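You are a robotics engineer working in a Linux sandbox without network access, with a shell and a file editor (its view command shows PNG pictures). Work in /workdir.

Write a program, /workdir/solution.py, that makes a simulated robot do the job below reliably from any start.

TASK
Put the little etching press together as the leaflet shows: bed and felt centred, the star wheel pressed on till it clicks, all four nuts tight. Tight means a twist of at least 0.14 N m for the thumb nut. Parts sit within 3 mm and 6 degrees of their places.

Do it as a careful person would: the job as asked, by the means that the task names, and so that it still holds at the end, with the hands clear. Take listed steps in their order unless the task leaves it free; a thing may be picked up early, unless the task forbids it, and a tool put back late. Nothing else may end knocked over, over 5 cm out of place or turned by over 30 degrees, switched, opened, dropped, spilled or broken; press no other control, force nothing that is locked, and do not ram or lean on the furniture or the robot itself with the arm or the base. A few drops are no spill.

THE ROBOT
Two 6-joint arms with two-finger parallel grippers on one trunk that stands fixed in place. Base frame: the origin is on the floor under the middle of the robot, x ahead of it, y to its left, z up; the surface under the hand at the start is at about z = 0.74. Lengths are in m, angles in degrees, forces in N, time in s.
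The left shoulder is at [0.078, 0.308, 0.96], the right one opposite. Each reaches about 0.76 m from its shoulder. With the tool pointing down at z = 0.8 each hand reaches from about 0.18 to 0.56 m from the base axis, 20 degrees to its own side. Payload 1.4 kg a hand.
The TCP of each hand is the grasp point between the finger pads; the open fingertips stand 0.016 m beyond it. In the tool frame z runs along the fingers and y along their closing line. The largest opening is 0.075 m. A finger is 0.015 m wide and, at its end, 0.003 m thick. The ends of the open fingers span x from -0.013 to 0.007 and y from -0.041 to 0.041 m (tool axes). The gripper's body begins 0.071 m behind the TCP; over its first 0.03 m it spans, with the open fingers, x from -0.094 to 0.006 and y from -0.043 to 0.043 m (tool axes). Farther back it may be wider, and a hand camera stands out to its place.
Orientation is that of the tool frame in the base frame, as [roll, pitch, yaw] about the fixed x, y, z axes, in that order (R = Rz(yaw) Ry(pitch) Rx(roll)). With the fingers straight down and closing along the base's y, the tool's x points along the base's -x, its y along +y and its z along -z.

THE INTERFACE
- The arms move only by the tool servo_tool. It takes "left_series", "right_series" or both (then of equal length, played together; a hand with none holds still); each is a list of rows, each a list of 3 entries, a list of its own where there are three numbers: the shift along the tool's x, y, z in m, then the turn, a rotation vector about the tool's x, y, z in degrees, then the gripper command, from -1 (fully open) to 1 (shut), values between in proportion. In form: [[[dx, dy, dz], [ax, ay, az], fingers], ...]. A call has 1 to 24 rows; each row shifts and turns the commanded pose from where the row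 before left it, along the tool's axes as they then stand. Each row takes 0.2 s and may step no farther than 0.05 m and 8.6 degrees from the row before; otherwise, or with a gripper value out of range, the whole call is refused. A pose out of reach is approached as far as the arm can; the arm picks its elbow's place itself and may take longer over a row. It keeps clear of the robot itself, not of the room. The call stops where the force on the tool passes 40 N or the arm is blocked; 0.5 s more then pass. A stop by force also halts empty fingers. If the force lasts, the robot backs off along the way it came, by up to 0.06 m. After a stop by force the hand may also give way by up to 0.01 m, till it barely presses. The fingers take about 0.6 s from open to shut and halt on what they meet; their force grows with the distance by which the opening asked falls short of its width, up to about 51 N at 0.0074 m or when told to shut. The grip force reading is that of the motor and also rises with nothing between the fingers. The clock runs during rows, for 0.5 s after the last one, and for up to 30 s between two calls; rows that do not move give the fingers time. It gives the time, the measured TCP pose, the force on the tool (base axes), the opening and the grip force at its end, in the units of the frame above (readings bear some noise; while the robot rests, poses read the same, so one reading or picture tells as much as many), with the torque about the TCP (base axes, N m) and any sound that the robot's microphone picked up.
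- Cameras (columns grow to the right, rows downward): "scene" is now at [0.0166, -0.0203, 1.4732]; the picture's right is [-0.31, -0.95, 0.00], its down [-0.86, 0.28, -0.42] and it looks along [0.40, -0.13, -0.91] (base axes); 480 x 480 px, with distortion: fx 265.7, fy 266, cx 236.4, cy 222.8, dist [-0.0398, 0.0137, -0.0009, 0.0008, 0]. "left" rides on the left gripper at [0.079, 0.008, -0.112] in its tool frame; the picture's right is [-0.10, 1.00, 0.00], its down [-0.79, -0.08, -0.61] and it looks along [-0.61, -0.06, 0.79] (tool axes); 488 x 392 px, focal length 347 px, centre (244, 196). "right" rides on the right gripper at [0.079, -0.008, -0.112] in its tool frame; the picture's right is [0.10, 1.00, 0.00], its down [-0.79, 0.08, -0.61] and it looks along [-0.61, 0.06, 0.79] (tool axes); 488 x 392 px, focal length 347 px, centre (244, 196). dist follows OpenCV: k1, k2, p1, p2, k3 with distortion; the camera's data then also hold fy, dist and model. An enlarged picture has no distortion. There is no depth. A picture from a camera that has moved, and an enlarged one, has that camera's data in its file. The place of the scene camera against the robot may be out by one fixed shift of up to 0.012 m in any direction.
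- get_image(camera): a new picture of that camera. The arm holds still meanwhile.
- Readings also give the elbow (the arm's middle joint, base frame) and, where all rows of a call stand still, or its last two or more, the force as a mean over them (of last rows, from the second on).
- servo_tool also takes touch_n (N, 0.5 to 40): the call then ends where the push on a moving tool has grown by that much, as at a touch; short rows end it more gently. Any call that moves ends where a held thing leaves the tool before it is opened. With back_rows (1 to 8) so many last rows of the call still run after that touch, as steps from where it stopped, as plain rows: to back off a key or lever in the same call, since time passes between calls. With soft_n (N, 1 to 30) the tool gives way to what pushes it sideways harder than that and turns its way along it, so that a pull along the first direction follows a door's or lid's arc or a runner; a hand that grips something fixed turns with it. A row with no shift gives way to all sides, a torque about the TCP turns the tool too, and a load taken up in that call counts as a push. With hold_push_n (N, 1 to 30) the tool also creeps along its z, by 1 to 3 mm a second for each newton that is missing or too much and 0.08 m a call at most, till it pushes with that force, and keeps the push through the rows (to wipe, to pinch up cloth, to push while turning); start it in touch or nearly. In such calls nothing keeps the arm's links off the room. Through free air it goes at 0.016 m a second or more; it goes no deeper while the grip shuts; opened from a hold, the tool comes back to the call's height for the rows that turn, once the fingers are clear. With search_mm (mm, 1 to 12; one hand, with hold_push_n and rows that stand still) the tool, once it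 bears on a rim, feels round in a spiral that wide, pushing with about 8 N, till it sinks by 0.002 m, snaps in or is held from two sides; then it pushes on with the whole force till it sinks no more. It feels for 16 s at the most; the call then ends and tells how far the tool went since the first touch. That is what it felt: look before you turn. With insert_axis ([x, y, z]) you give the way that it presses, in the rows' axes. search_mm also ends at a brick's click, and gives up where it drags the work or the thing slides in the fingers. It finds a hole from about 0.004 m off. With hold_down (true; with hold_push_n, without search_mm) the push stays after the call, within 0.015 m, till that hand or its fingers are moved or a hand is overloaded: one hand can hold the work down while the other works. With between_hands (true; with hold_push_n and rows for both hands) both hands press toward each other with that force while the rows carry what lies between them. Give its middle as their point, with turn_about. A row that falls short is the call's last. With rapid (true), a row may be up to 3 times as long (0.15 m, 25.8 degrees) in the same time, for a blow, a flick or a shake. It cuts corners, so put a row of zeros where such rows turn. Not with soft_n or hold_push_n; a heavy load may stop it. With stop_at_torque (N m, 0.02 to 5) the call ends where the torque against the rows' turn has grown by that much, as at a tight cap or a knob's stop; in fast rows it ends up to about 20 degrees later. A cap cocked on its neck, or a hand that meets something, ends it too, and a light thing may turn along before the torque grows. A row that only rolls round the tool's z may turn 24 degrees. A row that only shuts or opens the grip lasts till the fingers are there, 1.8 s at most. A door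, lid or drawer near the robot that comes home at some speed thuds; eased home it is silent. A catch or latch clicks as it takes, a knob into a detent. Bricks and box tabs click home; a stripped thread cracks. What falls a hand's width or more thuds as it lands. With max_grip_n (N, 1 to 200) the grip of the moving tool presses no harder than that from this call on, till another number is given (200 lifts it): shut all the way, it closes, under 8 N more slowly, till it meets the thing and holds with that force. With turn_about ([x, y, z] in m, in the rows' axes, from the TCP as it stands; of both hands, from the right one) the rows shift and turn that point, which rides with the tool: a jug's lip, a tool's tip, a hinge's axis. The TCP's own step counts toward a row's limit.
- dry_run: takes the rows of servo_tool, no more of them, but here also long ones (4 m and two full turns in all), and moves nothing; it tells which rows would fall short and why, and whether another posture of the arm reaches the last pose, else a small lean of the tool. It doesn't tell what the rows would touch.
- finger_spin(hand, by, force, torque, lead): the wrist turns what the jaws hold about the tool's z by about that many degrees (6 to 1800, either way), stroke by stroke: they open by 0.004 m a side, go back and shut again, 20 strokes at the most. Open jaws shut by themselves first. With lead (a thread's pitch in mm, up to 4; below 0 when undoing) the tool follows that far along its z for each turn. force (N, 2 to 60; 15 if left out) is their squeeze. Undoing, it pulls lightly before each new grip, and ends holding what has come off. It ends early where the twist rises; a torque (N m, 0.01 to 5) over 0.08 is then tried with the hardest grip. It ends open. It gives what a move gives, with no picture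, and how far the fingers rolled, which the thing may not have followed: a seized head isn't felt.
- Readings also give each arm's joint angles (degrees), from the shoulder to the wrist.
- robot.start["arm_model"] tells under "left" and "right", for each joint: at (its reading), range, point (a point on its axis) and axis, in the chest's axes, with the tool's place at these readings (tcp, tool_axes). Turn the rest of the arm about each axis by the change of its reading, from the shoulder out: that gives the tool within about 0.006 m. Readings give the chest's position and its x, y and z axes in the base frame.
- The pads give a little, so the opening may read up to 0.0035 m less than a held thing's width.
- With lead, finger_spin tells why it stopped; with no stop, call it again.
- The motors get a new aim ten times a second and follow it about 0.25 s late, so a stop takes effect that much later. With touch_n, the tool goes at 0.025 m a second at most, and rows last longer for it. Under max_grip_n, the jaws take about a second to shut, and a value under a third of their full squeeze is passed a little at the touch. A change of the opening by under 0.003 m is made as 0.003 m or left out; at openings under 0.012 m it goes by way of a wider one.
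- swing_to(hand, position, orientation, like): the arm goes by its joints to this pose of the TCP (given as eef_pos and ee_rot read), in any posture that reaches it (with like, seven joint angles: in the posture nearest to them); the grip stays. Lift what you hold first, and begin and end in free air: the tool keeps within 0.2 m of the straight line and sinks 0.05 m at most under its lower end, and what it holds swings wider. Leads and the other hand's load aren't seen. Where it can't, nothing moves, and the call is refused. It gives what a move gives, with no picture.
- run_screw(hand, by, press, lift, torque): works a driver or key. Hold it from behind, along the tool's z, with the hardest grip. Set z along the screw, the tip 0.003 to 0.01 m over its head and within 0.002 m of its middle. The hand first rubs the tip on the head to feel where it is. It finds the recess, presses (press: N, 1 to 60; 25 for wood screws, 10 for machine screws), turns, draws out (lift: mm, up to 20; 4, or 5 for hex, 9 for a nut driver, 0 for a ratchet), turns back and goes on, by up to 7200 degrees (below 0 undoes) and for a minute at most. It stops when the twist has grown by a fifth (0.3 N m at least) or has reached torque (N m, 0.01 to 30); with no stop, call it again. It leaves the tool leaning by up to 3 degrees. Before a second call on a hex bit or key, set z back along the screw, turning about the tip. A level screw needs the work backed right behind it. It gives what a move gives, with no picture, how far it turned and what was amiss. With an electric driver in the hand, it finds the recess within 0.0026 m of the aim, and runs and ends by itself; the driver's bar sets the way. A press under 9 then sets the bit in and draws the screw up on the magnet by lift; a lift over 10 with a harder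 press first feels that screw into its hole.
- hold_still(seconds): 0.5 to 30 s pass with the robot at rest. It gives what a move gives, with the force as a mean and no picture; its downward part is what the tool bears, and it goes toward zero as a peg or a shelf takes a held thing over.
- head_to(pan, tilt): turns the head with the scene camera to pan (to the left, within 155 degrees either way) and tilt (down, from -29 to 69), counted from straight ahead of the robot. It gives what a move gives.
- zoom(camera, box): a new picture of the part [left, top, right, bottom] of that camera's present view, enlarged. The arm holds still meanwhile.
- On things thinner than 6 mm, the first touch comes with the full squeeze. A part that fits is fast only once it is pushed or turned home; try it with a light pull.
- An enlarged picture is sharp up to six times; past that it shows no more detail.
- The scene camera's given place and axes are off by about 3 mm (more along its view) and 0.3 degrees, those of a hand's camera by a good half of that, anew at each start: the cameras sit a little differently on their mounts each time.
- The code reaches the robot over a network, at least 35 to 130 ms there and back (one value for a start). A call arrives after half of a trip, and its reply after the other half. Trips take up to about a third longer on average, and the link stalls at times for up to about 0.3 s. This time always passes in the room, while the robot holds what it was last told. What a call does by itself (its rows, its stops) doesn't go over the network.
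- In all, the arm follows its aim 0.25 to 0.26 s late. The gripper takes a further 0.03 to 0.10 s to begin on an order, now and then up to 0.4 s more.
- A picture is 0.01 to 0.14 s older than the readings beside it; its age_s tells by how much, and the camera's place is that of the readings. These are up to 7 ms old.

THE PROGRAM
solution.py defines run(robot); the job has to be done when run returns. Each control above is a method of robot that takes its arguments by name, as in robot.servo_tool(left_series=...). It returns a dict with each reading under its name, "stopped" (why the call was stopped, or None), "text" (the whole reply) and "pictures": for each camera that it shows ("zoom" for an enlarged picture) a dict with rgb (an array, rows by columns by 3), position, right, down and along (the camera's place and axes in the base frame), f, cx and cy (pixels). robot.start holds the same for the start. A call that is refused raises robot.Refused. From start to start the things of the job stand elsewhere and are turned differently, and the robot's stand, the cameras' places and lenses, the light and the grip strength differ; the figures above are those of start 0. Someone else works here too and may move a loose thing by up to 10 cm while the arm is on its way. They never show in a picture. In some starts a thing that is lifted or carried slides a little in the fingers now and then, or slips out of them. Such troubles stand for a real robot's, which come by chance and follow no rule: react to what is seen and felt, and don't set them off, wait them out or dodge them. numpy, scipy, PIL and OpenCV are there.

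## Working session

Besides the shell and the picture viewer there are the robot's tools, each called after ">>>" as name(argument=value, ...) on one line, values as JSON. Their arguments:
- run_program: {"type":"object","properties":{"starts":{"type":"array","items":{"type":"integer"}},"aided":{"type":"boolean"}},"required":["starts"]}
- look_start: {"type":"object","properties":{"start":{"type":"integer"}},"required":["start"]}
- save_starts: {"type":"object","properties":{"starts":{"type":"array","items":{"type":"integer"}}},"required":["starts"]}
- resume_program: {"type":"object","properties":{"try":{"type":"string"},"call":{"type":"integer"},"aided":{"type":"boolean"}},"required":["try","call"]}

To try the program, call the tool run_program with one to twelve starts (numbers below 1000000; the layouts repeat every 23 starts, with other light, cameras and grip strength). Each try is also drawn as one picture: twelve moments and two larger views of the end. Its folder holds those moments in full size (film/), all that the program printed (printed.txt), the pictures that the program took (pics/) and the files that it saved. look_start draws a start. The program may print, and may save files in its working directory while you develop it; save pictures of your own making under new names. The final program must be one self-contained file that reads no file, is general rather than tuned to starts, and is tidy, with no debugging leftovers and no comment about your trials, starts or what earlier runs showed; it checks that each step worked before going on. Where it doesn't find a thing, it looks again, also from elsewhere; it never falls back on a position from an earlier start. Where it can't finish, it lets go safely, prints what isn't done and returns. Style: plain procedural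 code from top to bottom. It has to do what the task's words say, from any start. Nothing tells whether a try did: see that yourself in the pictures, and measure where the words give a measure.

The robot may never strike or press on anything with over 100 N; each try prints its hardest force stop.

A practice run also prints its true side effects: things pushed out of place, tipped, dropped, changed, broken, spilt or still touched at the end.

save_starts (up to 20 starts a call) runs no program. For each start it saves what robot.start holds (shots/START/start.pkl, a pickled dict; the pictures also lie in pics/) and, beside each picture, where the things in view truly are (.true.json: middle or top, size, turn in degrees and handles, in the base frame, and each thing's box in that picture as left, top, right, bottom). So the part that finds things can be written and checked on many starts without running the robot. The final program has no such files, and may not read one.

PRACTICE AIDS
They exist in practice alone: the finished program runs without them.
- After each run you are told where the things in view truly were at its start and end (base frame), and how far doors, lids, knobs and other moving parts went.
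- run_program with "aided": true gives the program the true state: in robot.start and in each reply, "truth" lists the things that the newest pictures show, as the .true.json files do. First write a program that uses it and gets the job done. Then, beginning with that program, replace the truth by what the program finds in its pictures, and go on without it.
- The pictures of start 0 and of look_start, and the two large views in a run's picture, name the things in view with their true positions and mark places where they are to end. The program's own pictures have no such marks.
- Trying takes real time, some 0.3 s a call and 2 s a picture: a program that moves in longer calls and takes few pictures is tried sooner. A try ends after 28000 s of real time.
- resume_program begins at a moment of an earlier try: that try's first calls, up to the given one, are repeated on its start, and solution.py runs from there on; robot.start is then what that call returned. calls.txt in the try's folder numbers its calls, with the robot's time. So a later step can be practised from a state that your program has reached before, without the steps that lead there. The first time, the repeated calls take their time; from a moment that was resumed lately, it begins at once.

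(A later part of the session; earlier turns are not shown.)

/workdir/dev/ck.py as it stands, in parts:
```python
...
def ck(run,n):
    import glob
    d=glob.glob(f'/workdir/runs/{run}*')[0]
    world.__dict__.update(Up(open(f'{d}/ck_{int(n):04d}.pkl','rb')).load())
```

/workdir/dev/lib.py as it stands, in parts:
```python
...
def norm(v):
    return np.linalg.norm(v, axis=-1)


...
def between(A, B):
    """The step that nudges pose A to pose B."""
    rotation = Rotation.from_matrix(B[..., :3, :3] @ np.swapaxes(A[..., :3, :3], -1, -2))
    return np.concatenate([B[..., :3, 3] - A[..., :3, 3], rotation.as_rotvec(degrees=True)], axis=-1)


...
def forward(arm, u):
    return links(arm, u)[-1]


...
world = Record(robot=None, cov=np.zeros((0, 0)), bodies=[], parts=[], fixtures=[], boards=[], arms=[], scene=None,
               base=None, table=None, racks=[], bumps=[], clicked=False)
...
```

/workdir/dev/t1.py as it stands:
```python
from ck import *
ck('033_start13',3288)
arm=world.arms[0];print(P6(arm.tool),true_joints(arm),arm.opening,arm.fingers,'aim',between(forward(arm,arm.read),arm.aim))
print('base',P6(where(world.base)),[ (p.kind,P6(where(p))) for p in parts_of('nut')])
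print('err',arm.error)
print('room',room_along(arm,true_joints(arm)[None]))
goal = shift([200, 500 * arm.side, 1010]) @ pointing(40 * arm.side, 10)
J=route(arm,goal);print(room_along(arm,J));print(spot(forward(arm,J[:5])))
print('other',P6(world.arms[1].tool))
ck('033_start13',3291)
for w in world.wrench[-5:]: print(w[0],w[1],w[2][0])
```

```bash
cd /workdir; cat src/55*.py; cat ed.py build.py L.sh; cat dev/ck.py
```

```text
# ---------------------------------------------------------------- finding things

# Colours as the logarithms of red over green and of blue over green, with the table's colour as the anchor.
TINTS = dict(green=[(-0.14, -0.14), (-0.14, -0.25)], wood=[(0.15, -0.25), (0.22, -0.33)],
             blue=[(-0.25, 0.3), (-0.15, 0.2)], red=[(1.1, -0.15), (0.85, -0.1)], brown=[(0.47, -0.22)],
             brass=[(0.26, -0.62), (0.4, -0.9), (0.05, -0.55)], grey=[(0, 0.03), (0.03, -0.04)])
TINT_NAMES = list(TINTS) + ['white', 'black']
LOOKS = dict(base='blue', cheek='blue brass', bed='brown', bridge='red', felt='white', guide='white grey',
             drive='grey white', top='black grey', wheel='black grey white red', block='brass', nut='brass')

# The ways that a part may lie: a turn about x, then about y.
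RESTS = dict(base=[(0, 0)], cheek=[(0, 0), (90, 0), (0, 90), (180, 0)], bed=[(0, 0), (90, 0)], felt=[(0, 0)],
             wheel=[(0, 0)], drive=[(0, 0)], top=[(0, 0), (90, 0)], guide=[(0, 0)], bridge=[(0, 0), (90, 0)],
             block=[(0, 0), (180, 0), (90, 0), (0, 90)], nut=[(0, 0), (180, 0), (90, 15)])

# Parts that are laid out on sleepers, and all those that leave sleepers or chocks behind.
RAISED = ('bed', 'felt', 'bridge')
RACKED = RAISED + ('drive', 'top')


def rests(kind):
    return [turn(X, a) @ turn(Y, b) for a, b in RESTS[kind]]


def tints(view):
    """The name (as an index) of each pixel's colour."""
    light = np.log(view.smooth + 4)
    colour = np.stack([light[..., 0] - light[..., 1], light[..., 2] - light[..., 1], light.mean(2)], -1)
    greenish = (colour[..., 0] < -0.07) & (colour[..., 1] < -0.04)
    if greenish.mean() > 0.03:
        colour -= np.median(colour[greenish], axis=0) - [-0.14, -0.14, 0]
    else:
        colour[..., 2] -= np.median(colour[..., 2])
    index = np.argmin([np.min([(colour[..., 0] - a) ** 2 + (colour[..., 1] - b) ** 2 for a, b in samples], axis=0)
                       for samples in TINTS.values()], axis=0)
    name = TINT_NAMES.index
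    index[(index == name('grey')) & (colour[..., 2] > 0.2)] = name('white')
    index[(index == name('grey')) & (colour[..., 2] < -0.5)] = name('black')
    index[(index == name('wood')) & (view.smooth[..., 1] > 228)] = name('brass')
    return index


def tinted(view, names):
    if not hasattr(view, 'tints'):
        view.tints = tints(view)
    return np.isin(view.tints, [TINT_NAMES.index(name) for name in names.split()]).astype(np.uint8)


def on_plane(view, uv, height):
    """The points at a height that pixels show."""
    C = where(view.camera)
    rays = np.c_[(np.atleast_2d(uv) - view.centre) / view.f, np.ones(len(np.atleast_2d(uv)))] @ C[:3, :3].T
    return spot(C) + rays * (height - C[2, 3]) / np.minimum(rays[:, 2:], -0.05)


def floors():
    """The level tops that things may lie on, the lowest first: half their sizes, their poses and their heights."""
    tops = [(board.shape.high[:2], where(board), TABLE + BOARD) for board in world.boards]
    if world.base.found:
        tops.append((np.array([104.5, 50.2]), where(world.base), TABLE + FEET + 12))
    return tops + [(part.shape.high[:2], where(part), spot(where(part))[2] + part.shape.high[2])
                   for part in world.parts if part.seated and part.kind in ('bed', 'felt')]


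def ground(points):
    """The height of the table, board or press under each point."""
    heights = np.full(points.shape[:-1], TABLE)
    for half, T, height in floors():
        heights[(np.abs(apply(inverse(T), points)[..., :2]) < half).all(-1)] = height
    return heights


def floor_seen(view, uv):
    """The height of the floor that something small at a pixel lies on."""
    return max([TABLE] + [height for _, _, height in floors() if ground(on_plane(view, uv, height + 7))[0] >= height])


def inside_table(points):
    """How far points are inside the table's rim."""
    return -(points[..., :2] @ world.table[:, :2].T + world.table[:, 2]).max(-1)


def grounded(shape, T):
    """The pose T let down (or lifted) until the shape touches the table or a board."""
    points = apply(T, shape.probes)
    return shift(-(points[..., 2] - ground(points)).min(-1)[..., None] * Z) @ T


def silhouette(solids, T, view, low=(0, 0), size=None, scale=1.0):
    """The mask of convex solids at T in a view, or in a scaled cut of it."""
    mask = np.zeros((view.size if size is None else size)[::-1], np.uint8)
    M = inverse(where(view.camera)) @ T
    for corners in solids:
        uv = ((pixels(view, apply(M, corners)) - low) * scale - 0.5).clip(-4000, 8000)
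        cv2.fillConvexPoly(mask, cv2.convexHull((uv * 8).astype(np.int32)), 1, shift=3)
    return mask


def blobs(mask, least):
    """The boxes (corner, size) and areas of the mask's patches of at least so many pixels."""
    count, labels, stats, _ = cv2.connectedComponentsWithStats(mask)
    return [(stats[i, :2], stats[i, 2:4], labels == i) for i in range(1, count) if stats[i, 4] >= least]


def guesses(kind, view, mask, corner, size):
    """Ratings and poses in which a part's outline matches the mask within a box: a few for each way to lie."""
    shape = SHAPES[kind]
    middle = (shape.low + shape.high) / 2
    ways = rests(kind) + [turn(X, a) for a in (25, 50) if kind == 'nut']
    yaws = turn(Z, np.arange(0, 360, 10))
    poses = np.concatenate([yaws @ way for way in ways]) @ shift(-middle)
    floor = floor_seen(view, corner + size / 2)
    for _ in range(2):
        centres = spot(poses, middle)
        places = on_plane(view, np.tile(corner + size / 2, (len(poses), 1)), np.maximum(centres[:, 2:], floor + 2))
        poses = grounded(shape, shift(places - centres) @ poses)
    uv = pixels(view, apply(inverse(where(view.camera)) @ poses, shape.corners))
    half = np.abs(uv - corner - size / 2).max() + 6
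    scale = min(1.0, 36 / half)
    low, span = corner + size / 2 - half, np.full(2, int(2 * half * scale))
    pad = np.ceil(np.maximum(size - 0.7 * np.ptp(uv, axis=1).min(0), 12) * scale / 2).astype(int)
    cut = cv2.warpAffine(cv2.blur(mask.astype(np.float32), (int(1 / scale) | 1,) * 2),
                         np.c_[np.eye(2) * scale, pad - (low - 0.5) * scale - 0.5], tuple((span + 2 * pad).tolist()))
    chosen = []
    for group in poses.reshape(len(ways), -1, 4, 4):
        rated = []
        for T in group:
            inside = silhouette(shape.solids, T, view, low, span, scale).astype(np.float32)
            band = cv2.dilate(inside, np.ones((5, 5))) - inside
            match = cv2.matchTemplate(cut, inside / (inside.sum() + 1) - 0.8 * band / (band.sum() + 1), cv2.TM_CCORR)
            _, rating, _, at = cv2.minMaxLoc(match)
            there = on_plane(view, corner + size / 2 + (at - pad) / scale, spot(T, middle)[2])[0]
            rated.append((rating, shift(there - spot(T, middle)) @ T))
        kept = []
        for rating, T in sorted(rated, key=lambda pair: -pair[0])[:16]:
            if len(kept) < 3 and not any(alike(kind, T, B, 6, 14) for _, B in kept):
                kept.append((rating, grounded(shape, T)))
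        chosen += kept
    chosen.sort(key=lambda pair: -pair[0])
    return [pair for pair in chosen if pair[0] > max(0.3, chosen[0][0] - 0.2)]


def twins(kind, A, B):
    """The poses that look the same as A; round parts are spun to come as near as they can to B."""
    if kind in ('guide', 'top', 'drive', 'nut'):
        flips = np.array([A] if kind in ('drive', 'nut') else [A, A @ turn(Z, 180)])
        spins = flips[:, None] @ (turn(Z, np.arange(0, 360, 30)) if kind == 'nut' else turn(Y, np.arange(0, 360, 2)))
        fits = (spins[..., :3, :3] * B[:3, :3]).sum((-1, -2))
        return spins[np.arange(len(flips)), fits.argmax(1)]
    turns = turn(Z, [0, 90, 180, 270] if kind == 'wheel' else [0, 180])
    if kind in ('bed', 'felt', 'bridge'):
        turns = np.concatenate([turns, turns @ turn(X, 180)])
    return A @ turns


def nearest_twin(kind, A, B):
    options = twins(kind, A, B)
    return options[(options[:, :3, :3] * B[:3, :3]).sum((1, 2)).argmax()]


def alike(kind, A, B, mm, degrees):
    miss = between(nearest_twin(kind, A, B), B)
    return norm(miss[:3]) < mm and norm(miss[3:]) < degrees


def colour_share(part, T, view):
    """How much of the visible outline of a part at T has the part's colours."""
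    uv = pixels(view, apply(inverse(where(view.camera)) @ T, part.shape.corners))
    low, high = uv.min(0).clip(0, view.size - 1).astype(int), uv.max(0).clip(1, view.size).astype(int)
    size = np.maximum(high - low, 1)
    inside = silhouette(part.shape.solids, T, view, low, size)
    for shape, B, _ in screens(part, view)[len(world.boards):]:
        if not in_sight(apply(T, part.shape.probes), spot(where(view.camera)), [(shape, B, 1.0)]).all():
            inside &= 1 - silhouette(shape.solids, B, view, low, size)
    mask = tinted(view, LOOKS[part.kind])[low[1]:low[1] + size[1], low[0]:low[0] + size[0]]
    return (mask & inside).sum() / (inside.sum() + 1)


def lying(kind, T):
    """The nearest pose in which a part lies flat, and how many degrees that is away."""
    if kind in ('guide', 'top', 'drive') and abs(T[2, 1]) < 0.7:
        ups = [T[:3, :3].T @ unit(Z - T[:3, 1] * T[2, 1])]
    else:
        ups = [A[:3, :3].T @ Z for rest in rests(kind) for A in twins(kind, rest, T)]
    tilt = min((swing(T[:3, :3] @ up, Z) for up in ups), key=norm)
    return grounded(SHAPES[kind], nudge(T, np.r_[0, 0, 0, tilt])), norm(tilt)


def identify(part, view, poses):
    """The best fit of a part from these poses; it lies flat unless a tilt fits clearly better."""
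    best = Record(quality=0.0)
    things = screens(part, view)
    raised_by = SLEEPER / 2 * (part.kind in RAISED)
    for flat in (True, False):
        for T in [T for T in poses if not flat or lying(part.kind, T)[1] < 1][:8 if part.shape.radius < 45 else 3]:
            depth = np.r_[unit(spot(T) - spot(where(view.camera))), 0, 0, 0]
            H = depth @ sway(view.camera, spot(T))
            sigmas = six((2, 1 + raised_by), (0.5, 5)) if flat else six((2, 3), (12, 6))
            cov = np.outer(depth, depth) * (H @ world.cov @ H) + np.diag(sigmas ** 2)
            found = fit(part.shape, shift(raised_by * Z) @ T, cov, view, things, 2)
            if found.score and found.score > best.quality:
                share = min(1, colour_share(part, found.T, view) / 0.8)
                found.quality, found.flat = (found.score - 0.04 * (not flat)) * np.sqrt(share), flat
                best = max(best, found, key=lambda f: f.quality)
        if best.quality > 0.76:
            break
    return best


def register(part, view, found):
    """Take a part to lie where it was found."""
    eye, T = spot(where(view.camera)), found.T
    raised_by = SLEEPER / 2 * (part.kind in RAISED)
    for _ in range(2):
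        resting = lying(part.kind, T)[0] if found.flat else grounded(part.shape, T)
        way = spot(T) - eye
        T = shift(way * (resting[2, 3] + raised_by - T[2, 3]) / way[2]) @ T
    restart(part, T, six(2, 1.5))
    part.found, part.sought = True, False
    again = try_fit(part, view)
    restart(part, T, six((30, 0.3 + raised_by if found.flat else 3), 10))
    if again.score:
        learn(part, view, again)
    if found.flat:
        assume(part, lying(part.kind, part.T)[0], six(1e3, (0.05 if part is world.base else 0.3, 1e3)))


def unexplained(view, names, in_front=False):
    """The pixels of these colours that no known thing accounts for; with in_front, parts of other colours do not."""
    mask = tinted(view, names)
    known = [(part.shape.solids, where(part)) for part in world.parts
             if part.found and not (in_front and set(names.split()).isdisjoint(LOOKS[part.kind].split()))]
    for solids, T in known + [([thing.footprint], np.eye(4)) for thing in world.fixtures]:
        if (apply(inverse(where(view.camera)) @ T, np.concatenate(solids))[:, 2] > 10).all():
            mask &= 1 - cv2.dilate(silhouette(solids, T, view), np.ones((3, 3), np.uint8))
    return mask


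def leads(view, kinds, in_front):
    """For each patch of the colours of these kinds and each kind, the guesses; the most promising come first."""
    mask = unexplained(view, LOOKS[kinds[0]], in_front)
    result = []
    for corner, size, patch in blobs(opened(cv2.morphologyEx(mask, cv2.MORPH_CLOSE, np.ones((3, 3))), 3), 60):
        place = on_plane(view, corner + size / 2, TABLE + 10)[0]
        per_mm = view.f / norm(place - spot(where(view.camera)))
        for kind in kinds:
            extent = np.sort(SHAPES[kind].high - SHAPES[kind].low) * per_mm
            big_enough = patch.sum() > (0.08 if kind == 'wheel' else 0.2) * extent[1:].prod()
            if big_enough and size.max() < extent[2] * 3 + 60 * per_mm and inside_table(place) > -12:
                result.append((kind, guesses(kind, view, mask, corner, size)))
    return sorted((lead for lead in result if lead[1]), key=lambda lead: -lead[1][0][0])


def search(view, parts, least=0.58, in_front=False):
    """Find as many as possible of these parts in a view."""
    for colours in dict.fromkeys(LOOKS.values()):
        wanted = [part for part in parts if not part.found and LOOKS[part.kind] == colours]
        while wanted:
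            examples, finds = {part.kind: part for part in wanted}, []
            for kind, rated in leads(view, list(examples), in_front):
                if len(examples) > 1 or sum(found.quality > 0.7 for _, found in finds) < len(wanted):
                    finds.append((kind, identify(examples[kind], view, [T for _, T in rated])))
            for kind, found in sorted(finds, key=lambda pair: -pair[1].quality):
                free = [part for part in wanted if part.kind == kind and not part.found]
                if free and found.quality > least and not any(
                        part.found and norm(spot(where(part)) - spot(found.T)) < 14 for part in wanted):
                    register(free[0], view, found)
            wanted = [part for part in wanted if not part.found] if any(part.found for part in wanted) else []


def mosaic(tiles, f=1200):
    """One view made of enlarged views from the same place, matched in brightness."""
    spans = np.array([[-tile.centre * f / tile.f, (tile.size - tile.centre) * f / tile.f] for tile in tiles])
    low = np.floor(spans[:, 0].min(0))
    rgb = np.zeros((*np.ceil(spans[:, 1].max(0) - low).astype(int)[::-1], 3), np.uint8)
    for tile, (a, b) in zip(tiles, spans - low):
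        i, j = np.ceil(a + 2).astype(int), np.floor(b - 2).astype(int)
        M = np.c_[np.eye(2) * f / tile.f, a - i + 0.5 * f / tile.f - 0.5]
        new = cv2.warpAffine(tile.rgb, M, tuple((j - i).tolist()), flags=cv2.INTER_CUBIC).astype(np.float32)
        old = rgb[i[1]:j[1], i[0]:j[0]]
        shared = (old.min(2) > 20) & (old.max(2) < 240) & (new.max(2) < 240)
        gain = np.median(old[shared] / np.maximum(new[shared], 1)) if shared.sum() > 200 else 1
        old[:] = (new * gain).clip(0, 255)
    return make_view(tiles[0].camera, rgb, f, -low)


def panorama(points):
    """A sharp view from the head of all the area that the points span."""
    camera = world.scene
    uv = plain_pixels(camera, points).clip(0, camera.size - 1)
    cells = np.unique(((uv - uv.min(0)) // 88).astype(int), axis=0) * 88 + uv.min(0)
    cells = cells[np.argsort(norm(cells + 44 - uv.mean(0)))]
    return mosaic([zoom(camera, corner - 4, corner + 92) for corner in cells])


def hull_on_plane(view, patch, height):
    contours = cv2.findContours(patch.astype(np.uint8), cv2.RETR_EXTERNAL, cv2.CHAIN_APPROX_SIMPLE)[0]
    corners = cv2.approxPolyDP(cv2.convexHull(np.concatenate(contours)), 1.5, True)[:, 0] + 0.5
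    return on_plane(view, corners, height)


def opened(mask, size):
    return cv2.morphologyEx(mask, cv2.MORPH_OPEN, np.ones((size, size), np.uint8))


def map_table(view):
    """Find the table's rim and the boards on it."""
    top = sum(patch for _, _, patch in blobs(opened(tinted(view, 'green'), 7), 30000))
    world.rim = hull_on_plane(view, top, TABLE)
    world.table = ConvexHull(world.rim[:, :2]).equations
    world.boards = []
    for _, _, patch in blobs(opened(tinted(view, 'wood'), 7), 20000):
        centre, sides, yaw = cv2.minAreaRect(hull_on_plane(view, patch, TABLE + BOARD)[:, :2].astype(np.float32))
        if inside_table(np.array(centre)) > min(sides) / 2 > 40:
            T, tries = shift([*centre, TABLE]) @ turn(Z, yaw), []
            for a, b in np.round(np.array(sides) / 10) * 5 + list(itertools.product((0, -5, 5), repeat=2)):
                shape = make_shape([box(-a, a, -b, b, 0, BOARD)], 4)
                found = fit(shape, T, np.diag(six((4, 1), (0.05, 1)) ** 2), view, screens(None, view))
                tries.append((found.score, Record(shape=shape, T=found.T if found.score > 0.35 else T, on=None)))
            board = max(tries, key=lambda pair: pair[0])[1]
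            board.T = shift([*spot(board.T)[:2], TABLE]) @ turn(Z, np.arctan2(board.T[1, 0], board.T[0, 0]) / RAD)
            world.boards.append(board)


def map_clutter(view, names, least):
    """Take all large things of these colours that stand on the table, and are no parts, as obstacles."""
    mask = unexplained(view, names) & cv2.erode(silhouette([world.rim], np.eye(4), view), np.ones((21, 21)))
    for shape, T, _ in screens(None, view)[-8:]:
        mask &= 1 - cv2.dilate(silhouette(shape.solids, T, view), np.ones((41, 41)))
    for board in world.boards:
        mask &= 1 - silhouette(board.shape.solids, where(board), view)
    for _, _, patch in blobs(opened(cv2.morphologyEx(mask, cv2.MORPH_CLOSE, np.ones((5, 5))), 11), 4000):
        rim = hull_on_plane(view, patch, TABLE)
        area = cv2.contourArea(rim[:, :2].astype(np.float32))
        if area > least and inside_table(rim).max() > 80:
            shape = make_shape([prism(rim[:, :2], TABLE, TABLE + min(0.004 * area, 280))], 50)
            world.fixtures.append(Record(shape=shape, T=np.eye(4), on=None, found=True, footprint=rim))
import glob
def path(f): return glob.glob(f'/workdir/src/{f}*')[0] if f[0].isdigit() else f
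def sub(f,a,b,n=1):
    f=path(f);s=open(f).read();assert s.count(a)>=1,(f,a);open(f,'w').write(s.replace(a,b) if n==0 else s.replace(a,b,n))
def cut(f,a,b,new):
    f=path(f);s=open(f).read();i=s.index(a);j=s.index(b,i) if b else len(s);open(f,'w').write(s[:i]+new+s[j:])
import sys,glob,re
src=''.join(open(f).read() for f in sorted(glob.glob('/workdir/src/*.py')))
open('/workdir/dev/lib.py','w').write(src)
if len(sys.argv)>1:
    src+='\n\nimport sys;sys.path.insert(0,"/workdir/dev")\n'+open('/workdir/dev/aid.py').read()+'\n'+open(sys.argv[1]).read()
open('/workdir/solution.py','w').write(src)
print(len(src.split('\n')),'lines')
#!/bin/bash
# L.sh run start [pattern-to-drop]
grep -vE "^\S+ \S+    (slide|see)|^  |^Traceback|^<run_path>|${3:-XXXX}" runs/$1_start$2/printed.txt | cut -c1-${W:-165}
from off import *
def ck(run,n):
    import glob
    d=glob.glob(f'/workdir/runs/{run}*')[0]
    world.__dict__.update(Up(open(f'{d}/ck_{int(n):04d}.pkl','rb')).load())
```

```bash
cd /workdir; for s in 12 13 17; do echo == $s; grep -E "stroke (0|5|10|15|20|25|30) " runs/033_start$s/printed.txt | cut -c1-150 | head -22; done; cat dev/off.py | head -30
```

```text
== 12
[925 t1592] stroke 0 None [0.04 0.1  0.03] [-6.3  2.2  0.9] open 22.9 [-0.5  2.5  0.8  0.6  0.1 -1.2] h 7.98
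[943 t1643] stroke 5 None [0.12 0.11 0.08] [-4.5  1.6 -0.1] open 22.6 [-1.  -0.4  0.7 -0.3 -0.2 -2.1] h 5.85
[963 t1697] stroke 10 None [ 0.11 -0.01  0.08] [-6.1  2.1 -2.5] open 22.9 [-1.4 -1.8  2.4 -1.1  0.7 -1.6] h 4.24
[980 t1747] stroke 15 None [0.08 0.06 0.07] [-5.4  0.9 -0.7] open 22.9 [-0.9 -0.7  2.6 -0.3  0.4 -1.9] h 2.57
[995 t1796] stroke 20 None [0.06 0.02 0.17] [-2.1 -0.2 -0.1] open 23.1 [-0.4 -0.1  0.5 -0.4  0.2 -2.3] h 1.71
[1010 t1844] stroke 25 None [ 0.03 -0.02  0.19] [-4.7  1.6 -2.8] open 22.9 [-0.3  0.   0.7 -0.4  0.3 -2.4] h 1.69
[1025 t1895] stroke 30 None [0.02 0.03 0.22] [-5.3  1.7  0.6] open 22.9 [-0.7 -0.5  0.2 -0.4 -0.2 -2.5] h 1.72
[1133 t2217] stroke 0 None [ 0.08 -0.03  0.07] [-2.5  0.5  0.7] open 23.1 [-1.4 -0.1 -0.1 -0.6  0.3 -0.8] h 8.42
[1152 t2261] stroke 5 None [0.1  0.09 0.08] [-4.4  4.1  1.2] open 22.9 [-1.4 -0.8  0.4 -0.5  0.2 -2. ] h 6.50
[1169 t2303] stroke 10 None [0.04 0.06 0.1 ] [-4.7  3.4 -0.1] open 22.9 [-1.4 -1.1  0.5 -0.6  0.3 -1.8] h 5.45
[1187 t2347] stroke 15 None [0.04 0.08 0.05] [-3.9  3.  -0.1] open 23.1 [-1.3  0.1  1.  -0.4  0.6 -1.9] h 4.00
[1203 t2389] stroke 20 None [-0.05  0.02  0.07] [-4.6  4.3  0. ] open 22.9 [-1.7 -1.6  1.7 -0.6  0.4 -2. ] h 2.95
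[1219 t2430] stroke 25 None [0.03 0.06 0.06] [-5.1  4.  -0.5] open 22.9 [-1.6 -1.2  0.6 -0.3  0.1 -2.2] h 1.55
[1234 t2470] stroke 30 None [-0.01 -0.05  0.2 ] [-3.8  4.   0. ] open 22.9 [-1.3 -0.4  0.8 -0.7  0.4 -2.4] h 2.10
[1312 t2669] stroke 0 None [0.04 0.08 0.07] [-2.3  1.1  0.6] open 23.1 [-0.2  0.5 -0.4 -0.3  0.7 -0.4] h 7.59
[1329 t2719] stroke 5 None [0.11 0.04 0.08] [-2.4  3.5  1.1] open 23.4 [-0.6 -1.5  1.3 -0.7  1.2 -1.6] h 5.96
[1345 t2769] stroke 10 None [0.02 0.06 0.03] [-3.2  2.6 -1. ] open 23.1 [-0.5 -0.3  0.6 -0.3  0.4 -2. ] h 4.42
[1360 t2817] stroke 15 None [0.08 0.11 0.05] [-3.1  2.5 -0.5] open 22.9 [-0.  -0.1  1.5 -0.6  0.7 -2. ] h 2.90
[1375 t2865] stroke 20 None [0.01 0.02 0.16] [-3.3  0.5  0. ] open 23.1 [ 0.   2.   0.5  0.3  0.4 -2.2] h 2.26
[1390 t2913] stroke 25 None [-0.02 -0.01  0.17] [-2.6 -0.4 -0.1] open 23.1 [ 0.1  1.6  0.3  0.2  0.3 -2.4] h 2.30
[1406 t2963] stroke 30 None [0.02 0.01 0.13] [-4.2  1.3  0.1] open 23.1 [-0.3  2.3  1.5 -0.2 -0.2 -1.9] h 2.35
[1511 t3282] stroke 0 None [0.1  0.04 0.05] [-3.9  3.4 -0.6] open 23.1 [ 0.   1.6  0.4 -0.1  0.  -0.8] h 8.50
== 13
[1124 t2029] stroke 0 None [0.08 0.03 0.12] [-2.6  1.3  0. ] open 22.8 [-0.7  1.   1.  -0.1  0.3 -0.6] h 7.55
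[1142 t2082] stroke 5 None [0.03 0.1  0.05] [-3.7  1.6  0.3] open 22.8 [-0.4  0.7  1.  -0.2  0.  -1.7] h 5.13
[1159 t2132] stroke 10 None [0.1  0.08 0.08] [-2.5  0.1  0.1] open 22.8 [-0.6 -0.2  1.1  0.1 -0.1 -1.7] h 3.44
[1178 t2185] stroke 15 None [0.07 0.02 0.07] [-4.4  1.6 -1.2] open 23.1 [-0.5 -0.1  2.5 -0.3  0.2 -1.7] h 1.80
[1195 t2237] stroke 20 None [ 0.07 -0.01  0.07] [-4.5  2.3  0.7] open 23.1 [-0.3 -1.5  0.6 -0.5  0.5 -2.1] h 1.07
[1211 t2289] stroke 25 None [ 0.02 -0.01  0.12] [-5.3  2.4 -0.5] open 23.4 [-0.3 -0.7  1.  -0.5  0.2 -2.1] h 1.13
[1228 t2344] stroke 30 None [-0.01 -0.04  0.13] [-5.1  2.4  0.1] open 23.1 [-0.5 -1.5  1.1 -0.5 -0.3 -2.1] h 1.11
[1342 t2681] stroke 0 None [0.07 0.01 0.09] [-5.4  1.9 -2.2] open 22.8 [-0.7 -1.1  2.8 -0.6  0.5 -1.2] h 8.86
[1360 t2734] stroke 5 None [0.06 0.01 0.06] [-4.5  3.1  0.8] open 23.1 [-0.7 -1.8  1.8 -1.   0.2 -1.6] h 5.56
[1375 t2784] stroke 10 None [0.03 0.03 0.08] [-6.4  2.3  0.2] open 23.4 [-0.4 -1.   0.5 -0.9  0.4 -1.6] h 4.06
[1390 t2834] stroke 15 None [ 0.09 -0.05  0.07] [-4.8  3.1  0.5] open 22.8 [-0.6 -0.7  0.5 -0.9  0.1 -1.8] h 2.45
[1406 t2887] stroke 20 None [0.03 0.04 0.13] [-5.1  1.7 -4.1] open 23.1 [-0.2  1.1  0.6 -0.2 -0.  -2. ] h 1.58
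[1422 t2940] stroke 25 None [0.03 0.06 0.17] [-5.8  1.8 -0.2] open 23.1 [-0.   1.3  0.3 -0.5 -0.1 -2.1] h 1.60
[1438 t2995] stroke 30 None [ 0.   -0.03  0.17] [-4.3  1.4 -0.3] open 23.1 [ 0.1  1.3  0.2 -0.2 -0.1 -1.9] h 1.68
[1469 t3080] stroke 0 None [ 0.06 -0.12  0.01] [-4.1  3.7  0.6] open 23.4 [-1.  -1.5  1.7 -0.7 -0.  -0.8] h 7.11
[1487 t3135] stroke 5 None [ 0.   -0.1   0.04] [-1.6  0.   0.6] open 23.4 [-0.7 -1.9  0.7 -0.7  0.1 -1.5] h 5.30
[1506 t3188] stroke 10 None [ 0.02 -0.09  0.07] [-1.  -0.7  2.8] open 23.1 [-1.3 -0.8  0.3 -0.2  0.2 -1.4] h 3.74
[1525 t3242] stroke 15 None [0.06 0.03 0.07] [ 3.1 -2.6  1.4] open 22.8 [-0.8 -1.4  0.9 -0.2  0.6 -1.5] h 2.18
[1543 t3297] stroke 20 None [-0.05 -0.01  0.15] [-2.7  1.8 -0.1] open 23.1 [-2.1  1.7  0.   0.1  0.7 -2.3] h 1.40
[1562 t3359] stroke 25 None [-0.04 -0.03  0.2 ] [-3.   1.8  0.4] open 23.1 [-1.9  0.9  0.7  0.3  0.3 -2.1] h 1.45
[1579 t3417] stroke 30 None [-0.02 -0.05  0.16] [-1.4  0.5 -0.3] open 23.1 [-2.   0.9  0.5  0.5  0.2 -2.3] h 1.41
[1683 t3766] stroke 0 None [-0.04  0.02  0.09] [ 1.5 -0.2 -0.3] open 23.4 [-0.3 -1.3  0.1 -0.6  0.3 -1.9] h 8.23
== 17
[1028 t1741] stroke 0 None [-0.04  0.01  0.07] [-4.7  2.2 -0.6] open 22.7 [-0.1  0.3 -0.3 -0.2  0.5 -1.5] h 7.98
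[1047 t1786] stroke 5 None [0.02 0.14 0.07] [-3.9  3.6  0.6] open 23.0 [ 0.2  0.5  0.4 -0.3  0.3 -1.7] h 6.50
[1063 t1827] stroke 10 None [0.02 0.   0.03] [-1.  -0.1  0.1] open 23.1 [ 0.3 -1.3  0.  -0.5 -0.  -1.9] h 5.43
[1079 t1868] stroke 15 None [-0.01  0.02  0.08] [-4.1  3.7 -0.7] open 23.1 [ 0.4 -1.   0.9 -0.7  0.1 -1.9] h 4.37
[1097 t1912] stroke 20 None [0.04 0.12 0.07] [-4.8  3.7  0.6] open 22.9 [ 0.1  0.   1.7 -0.5 -0.2 -1.7] h 2.99
[1115 t1957] stroke 25 None [ 0.04 -0.03  0.01] [-4.7  3.6 -0.5] open 22.9 [ 0.2 -1.2  1.5 -0.6 -0.  -1.5] h 2.75
[1132 t2000] stroke 30 None [0.02 0.09 0.07] [-3.4  2.1  0.1] open 23.1 [ 0.3 -1.   1.  -0.4 -0.2 -1.7] h 0.70
[1143 t2021] stroke 0 None [0.06 0.05 0.04] [-1.9 -0.5  0.3] open 23.0 [-0.3  1.6 -1.4 -0.4  0.3 -0.4] h 7.80
[1160 t2072] stroke 5 None [0.05 0.06 0.1 ] [-6.   1.6 -0.4] open 23.1 [ 0.1 -0.   0.1 -0.3 -0.1 -1.6] h 6.17
[1176 t2123] stroke 10 None [0.06 0.08 0.04] [-5.5  2.2  0.5] open 23.1 [-0.3  0.4  0.3 -0.2 -0.3 -2. ] h 4.46
[1195 t2177] stroke 15 None [0.12 0.19 0.1 ] [-6.   2.8  0.5] open 22.7 [ 0.3  0.1  0.7 -0.   0.2 -1.7] h 3.12
[1217 t2246] stroke 0 None [-0.03  0.02  0.22] [-5.   1.9  0.1] open 23.0 [ 0.1  1.  -2.7  0.6  0.2 -2. ] h 1.10
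[1232 t2276] stroke 0 None [0.14 0.1  0.06] [-6.6  1.  -1.3] open 22.9 [-0.6  0.6  1.  -0.6  0.4 -0.8] h 2.80
from lib import *
exec(open('/workdir/dev/aid.py').read())
import lib
def reset():
    world.cov=np.zeros((0,0))
    for k in ('bodies','parts','fixtures','boards','arms'): setattr(world,k,[])
    world.base=None
def load(s,run='009'):
    st,tiles,truth,reply,wide=pickle.load(open(f'/workdir/runs/{run}_start{s}/cap.pkl','rb'))
    reset()
    class R: start=st
    wake(R);note_reply(reply)
    T={}
    for tl in truth:
        for t in tl or []: T[(t['name'],tuple(t['centre']))]=t
    return tiles,list(T.values()),wide
def mosaic(tiles,f=1200):
    spans=np.array([[(np.array(c)-[t['cx'],t['cy']])/t['f']*f for c in ([0,0],t['rgb'].shape[1::-1])] for t in tiles])
    low=np.floor(spans[:,0].min(0));size=np.ceil(spans[:,1].max(0)-low).astype(int)
    rgb=np.zeros((size[1],size[0],3),np.uint8)
    for t,(a,b) in zip(tiles,spans-low):
        k=f/t['f'];i,j=np.ceil(a+2).astype(int),np.floor(b-2).astype(int)
        M=np.array([[k,0,0],[0,k,0]]);M[:,2]=a-i+0.5*k-0.5
        rgb[i[1]:j[1],i[0]:j[0]]=cv2.warpAffine(t['rgb'],M,tuple(map(int,j-i)),flags=cv2.INTER_CUBIC,borderMode=cv2.BORDER_REPLICATE)
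    return make_view(world.scene,rgb,f,-low)
if __name__=='__main__':
    ims=[]
    for s in (3,16):
        tiles,truth,wide=load(s);v=mosaic(tiles);print(v.size,[round(t['f']) for t in tiles],[t['name'] for t in truth]);ims.append(cv2.resize(v.rgb,None,fx=.65,fy=.65,interpolation=cv2.INTER_AREA))
    sheet(ims,'/tmp/a.png',1)
```

```bash
cd /workdir/dev; cat > /tmp/a.py <<'E'
from ck import *
for run,n in (('033_start12',914),):
    ck(run,n)
    L=[]
    for c,st,arms in world.wrench:
        for arm,(aim,read,F,T) in zip(world.arms,arms):
            if not st: L.append(between(forward(arm,read),forward(arm,aim)))
    L=np.array(L);L=L[np.r_[True,True,norm(L[2:]-L[:-2])>0.05]]
    print(np.percentile(L,[5,25,50,75,95],axis=0))
E
PYTHONPATH=. python3 /tmp/a.py
```

```text
Traceback (most recent call last):
  File "/tmp/a.py", line 1, in <module>
    from ck import *
  File "/workdir/dev/ck.py", line 1, in <module>
    from off import *
  File "/workdir/dev/off.py", line 1, in <module>
    from lib import *
  File "/workdir/dev/lib.py", line 10, in <module>
    import cv2
ModuleNotFoundError: No module named 'cv2'
```

```bash
cd /workdir/dev; cp /tmp/a.py t1.py; python3 t1.py; echo $PYTHONPATH; cd ..; grep -B3 -A3 "t2246\] stroke\|t2276\] stroke" runs/033_start17/printed.txt | cut -c1-200 | head -40; grep -h "STOP" runs/033_start*/printed.txt | sed 's/^[^S]*//' | cut -c1-70| sort | uniq -c | sort -rn | head
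```

```text
[[-2.93 -4.14 -4.21 -0.91 -1.29 -0.81]
 [-1.28 -0.97 -1.95 -0.33 -0.36 -0.19]
 [-0.16  0.08  0.18  0.02  0.03  0.06]
 [ 1.09  1.25  2.31  0.39  0.4   0.36]
 [ 5.22  3.44  6.12  0.96  1.08  0.77]]
[1214 t2239]    slide left miss [ 1.1  0.9 -1.  -0.1 -0.   0.1] F [ 3.  -1.9 -0.2]
[1215 t2240]    slide left miss [-0.5  0.5 -0.6 -0.   0.2 -0.2] F [ 2.5 -3.4  1. ]
[1216 t2241]    slide left miss [-0.6  0.5 -0.3  0.1  0.2 -0.2] F [ 3.1 -3.1  0.8]
[1217 t2246] stroke 0 None [-0.03  0.02  0.22] [-5.   1.9  0.1] open 23.0 [ 0.1  1.  -2.7  0.6  0.2 -2. ] h 1.10
[1219 t2249]    see left base True 0.83 n30 s1.8 [-1.1 -1.4  0.3 -0.1 -0.  -0.2] 
[1219 t2249]    see left cheek True 0.83 n40 s0.7 [-0.  -0.2 -0.1 -0.1 -0.   0.1] 
[1219 t2249]    see left cheek False 0.00 n0  
--
[1230 t2270]   STOP servo_tool stopped in row 3 (left hand): touch
[1230 t2270]    slide left miss [ -1.3   0.3 -12.3   0.3   0.1  -0.3] F [-1.5  1.7 -1.4]
[1231 t2271]    slide left miss [ 1.3 -3.1  2.5 -0.6 -0.5 -0.3] F [ 5.1 -6.   0.3]
[1232 t2276] stroke 0 None [0.14 0.1  0.06] [-6.6  1.  -1.3] open 22.9 [-0.6  0.6  1.  -0.6  0.4 -0.8] h 2.80
[1234 t2280]    see left base False 0.00 n0  
[1234 t2280]    see left cheek False 0.00 n0  
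[1234 t2280]    see left cheek False 0.00 n0  
     16 STOP servo_tool stopped in row 3 (left hand): touch
     15 STOP servo_tool stopped in row 5 (left hand): touch
     13 STOP servo_tool stopped in row 6 (left hand): touch
     11 STOP servo_tool stopped in row 3 (right hand): touch
     10 STOP servo_tool stopped in row 5 (right hand): touch
     10 STOP servo_tool stopped in row 4 (right hand): touch
     10 STOP servo_tool stopped in row 4 (left hand): touch
      9 STOP servo_tool stopped in row 7 (right hand): touch
      7 STOP servo_tool stopped in row 7 (left hand): touch
      5 STOP servo_tool stopped in row 8 (right hand): touch
```

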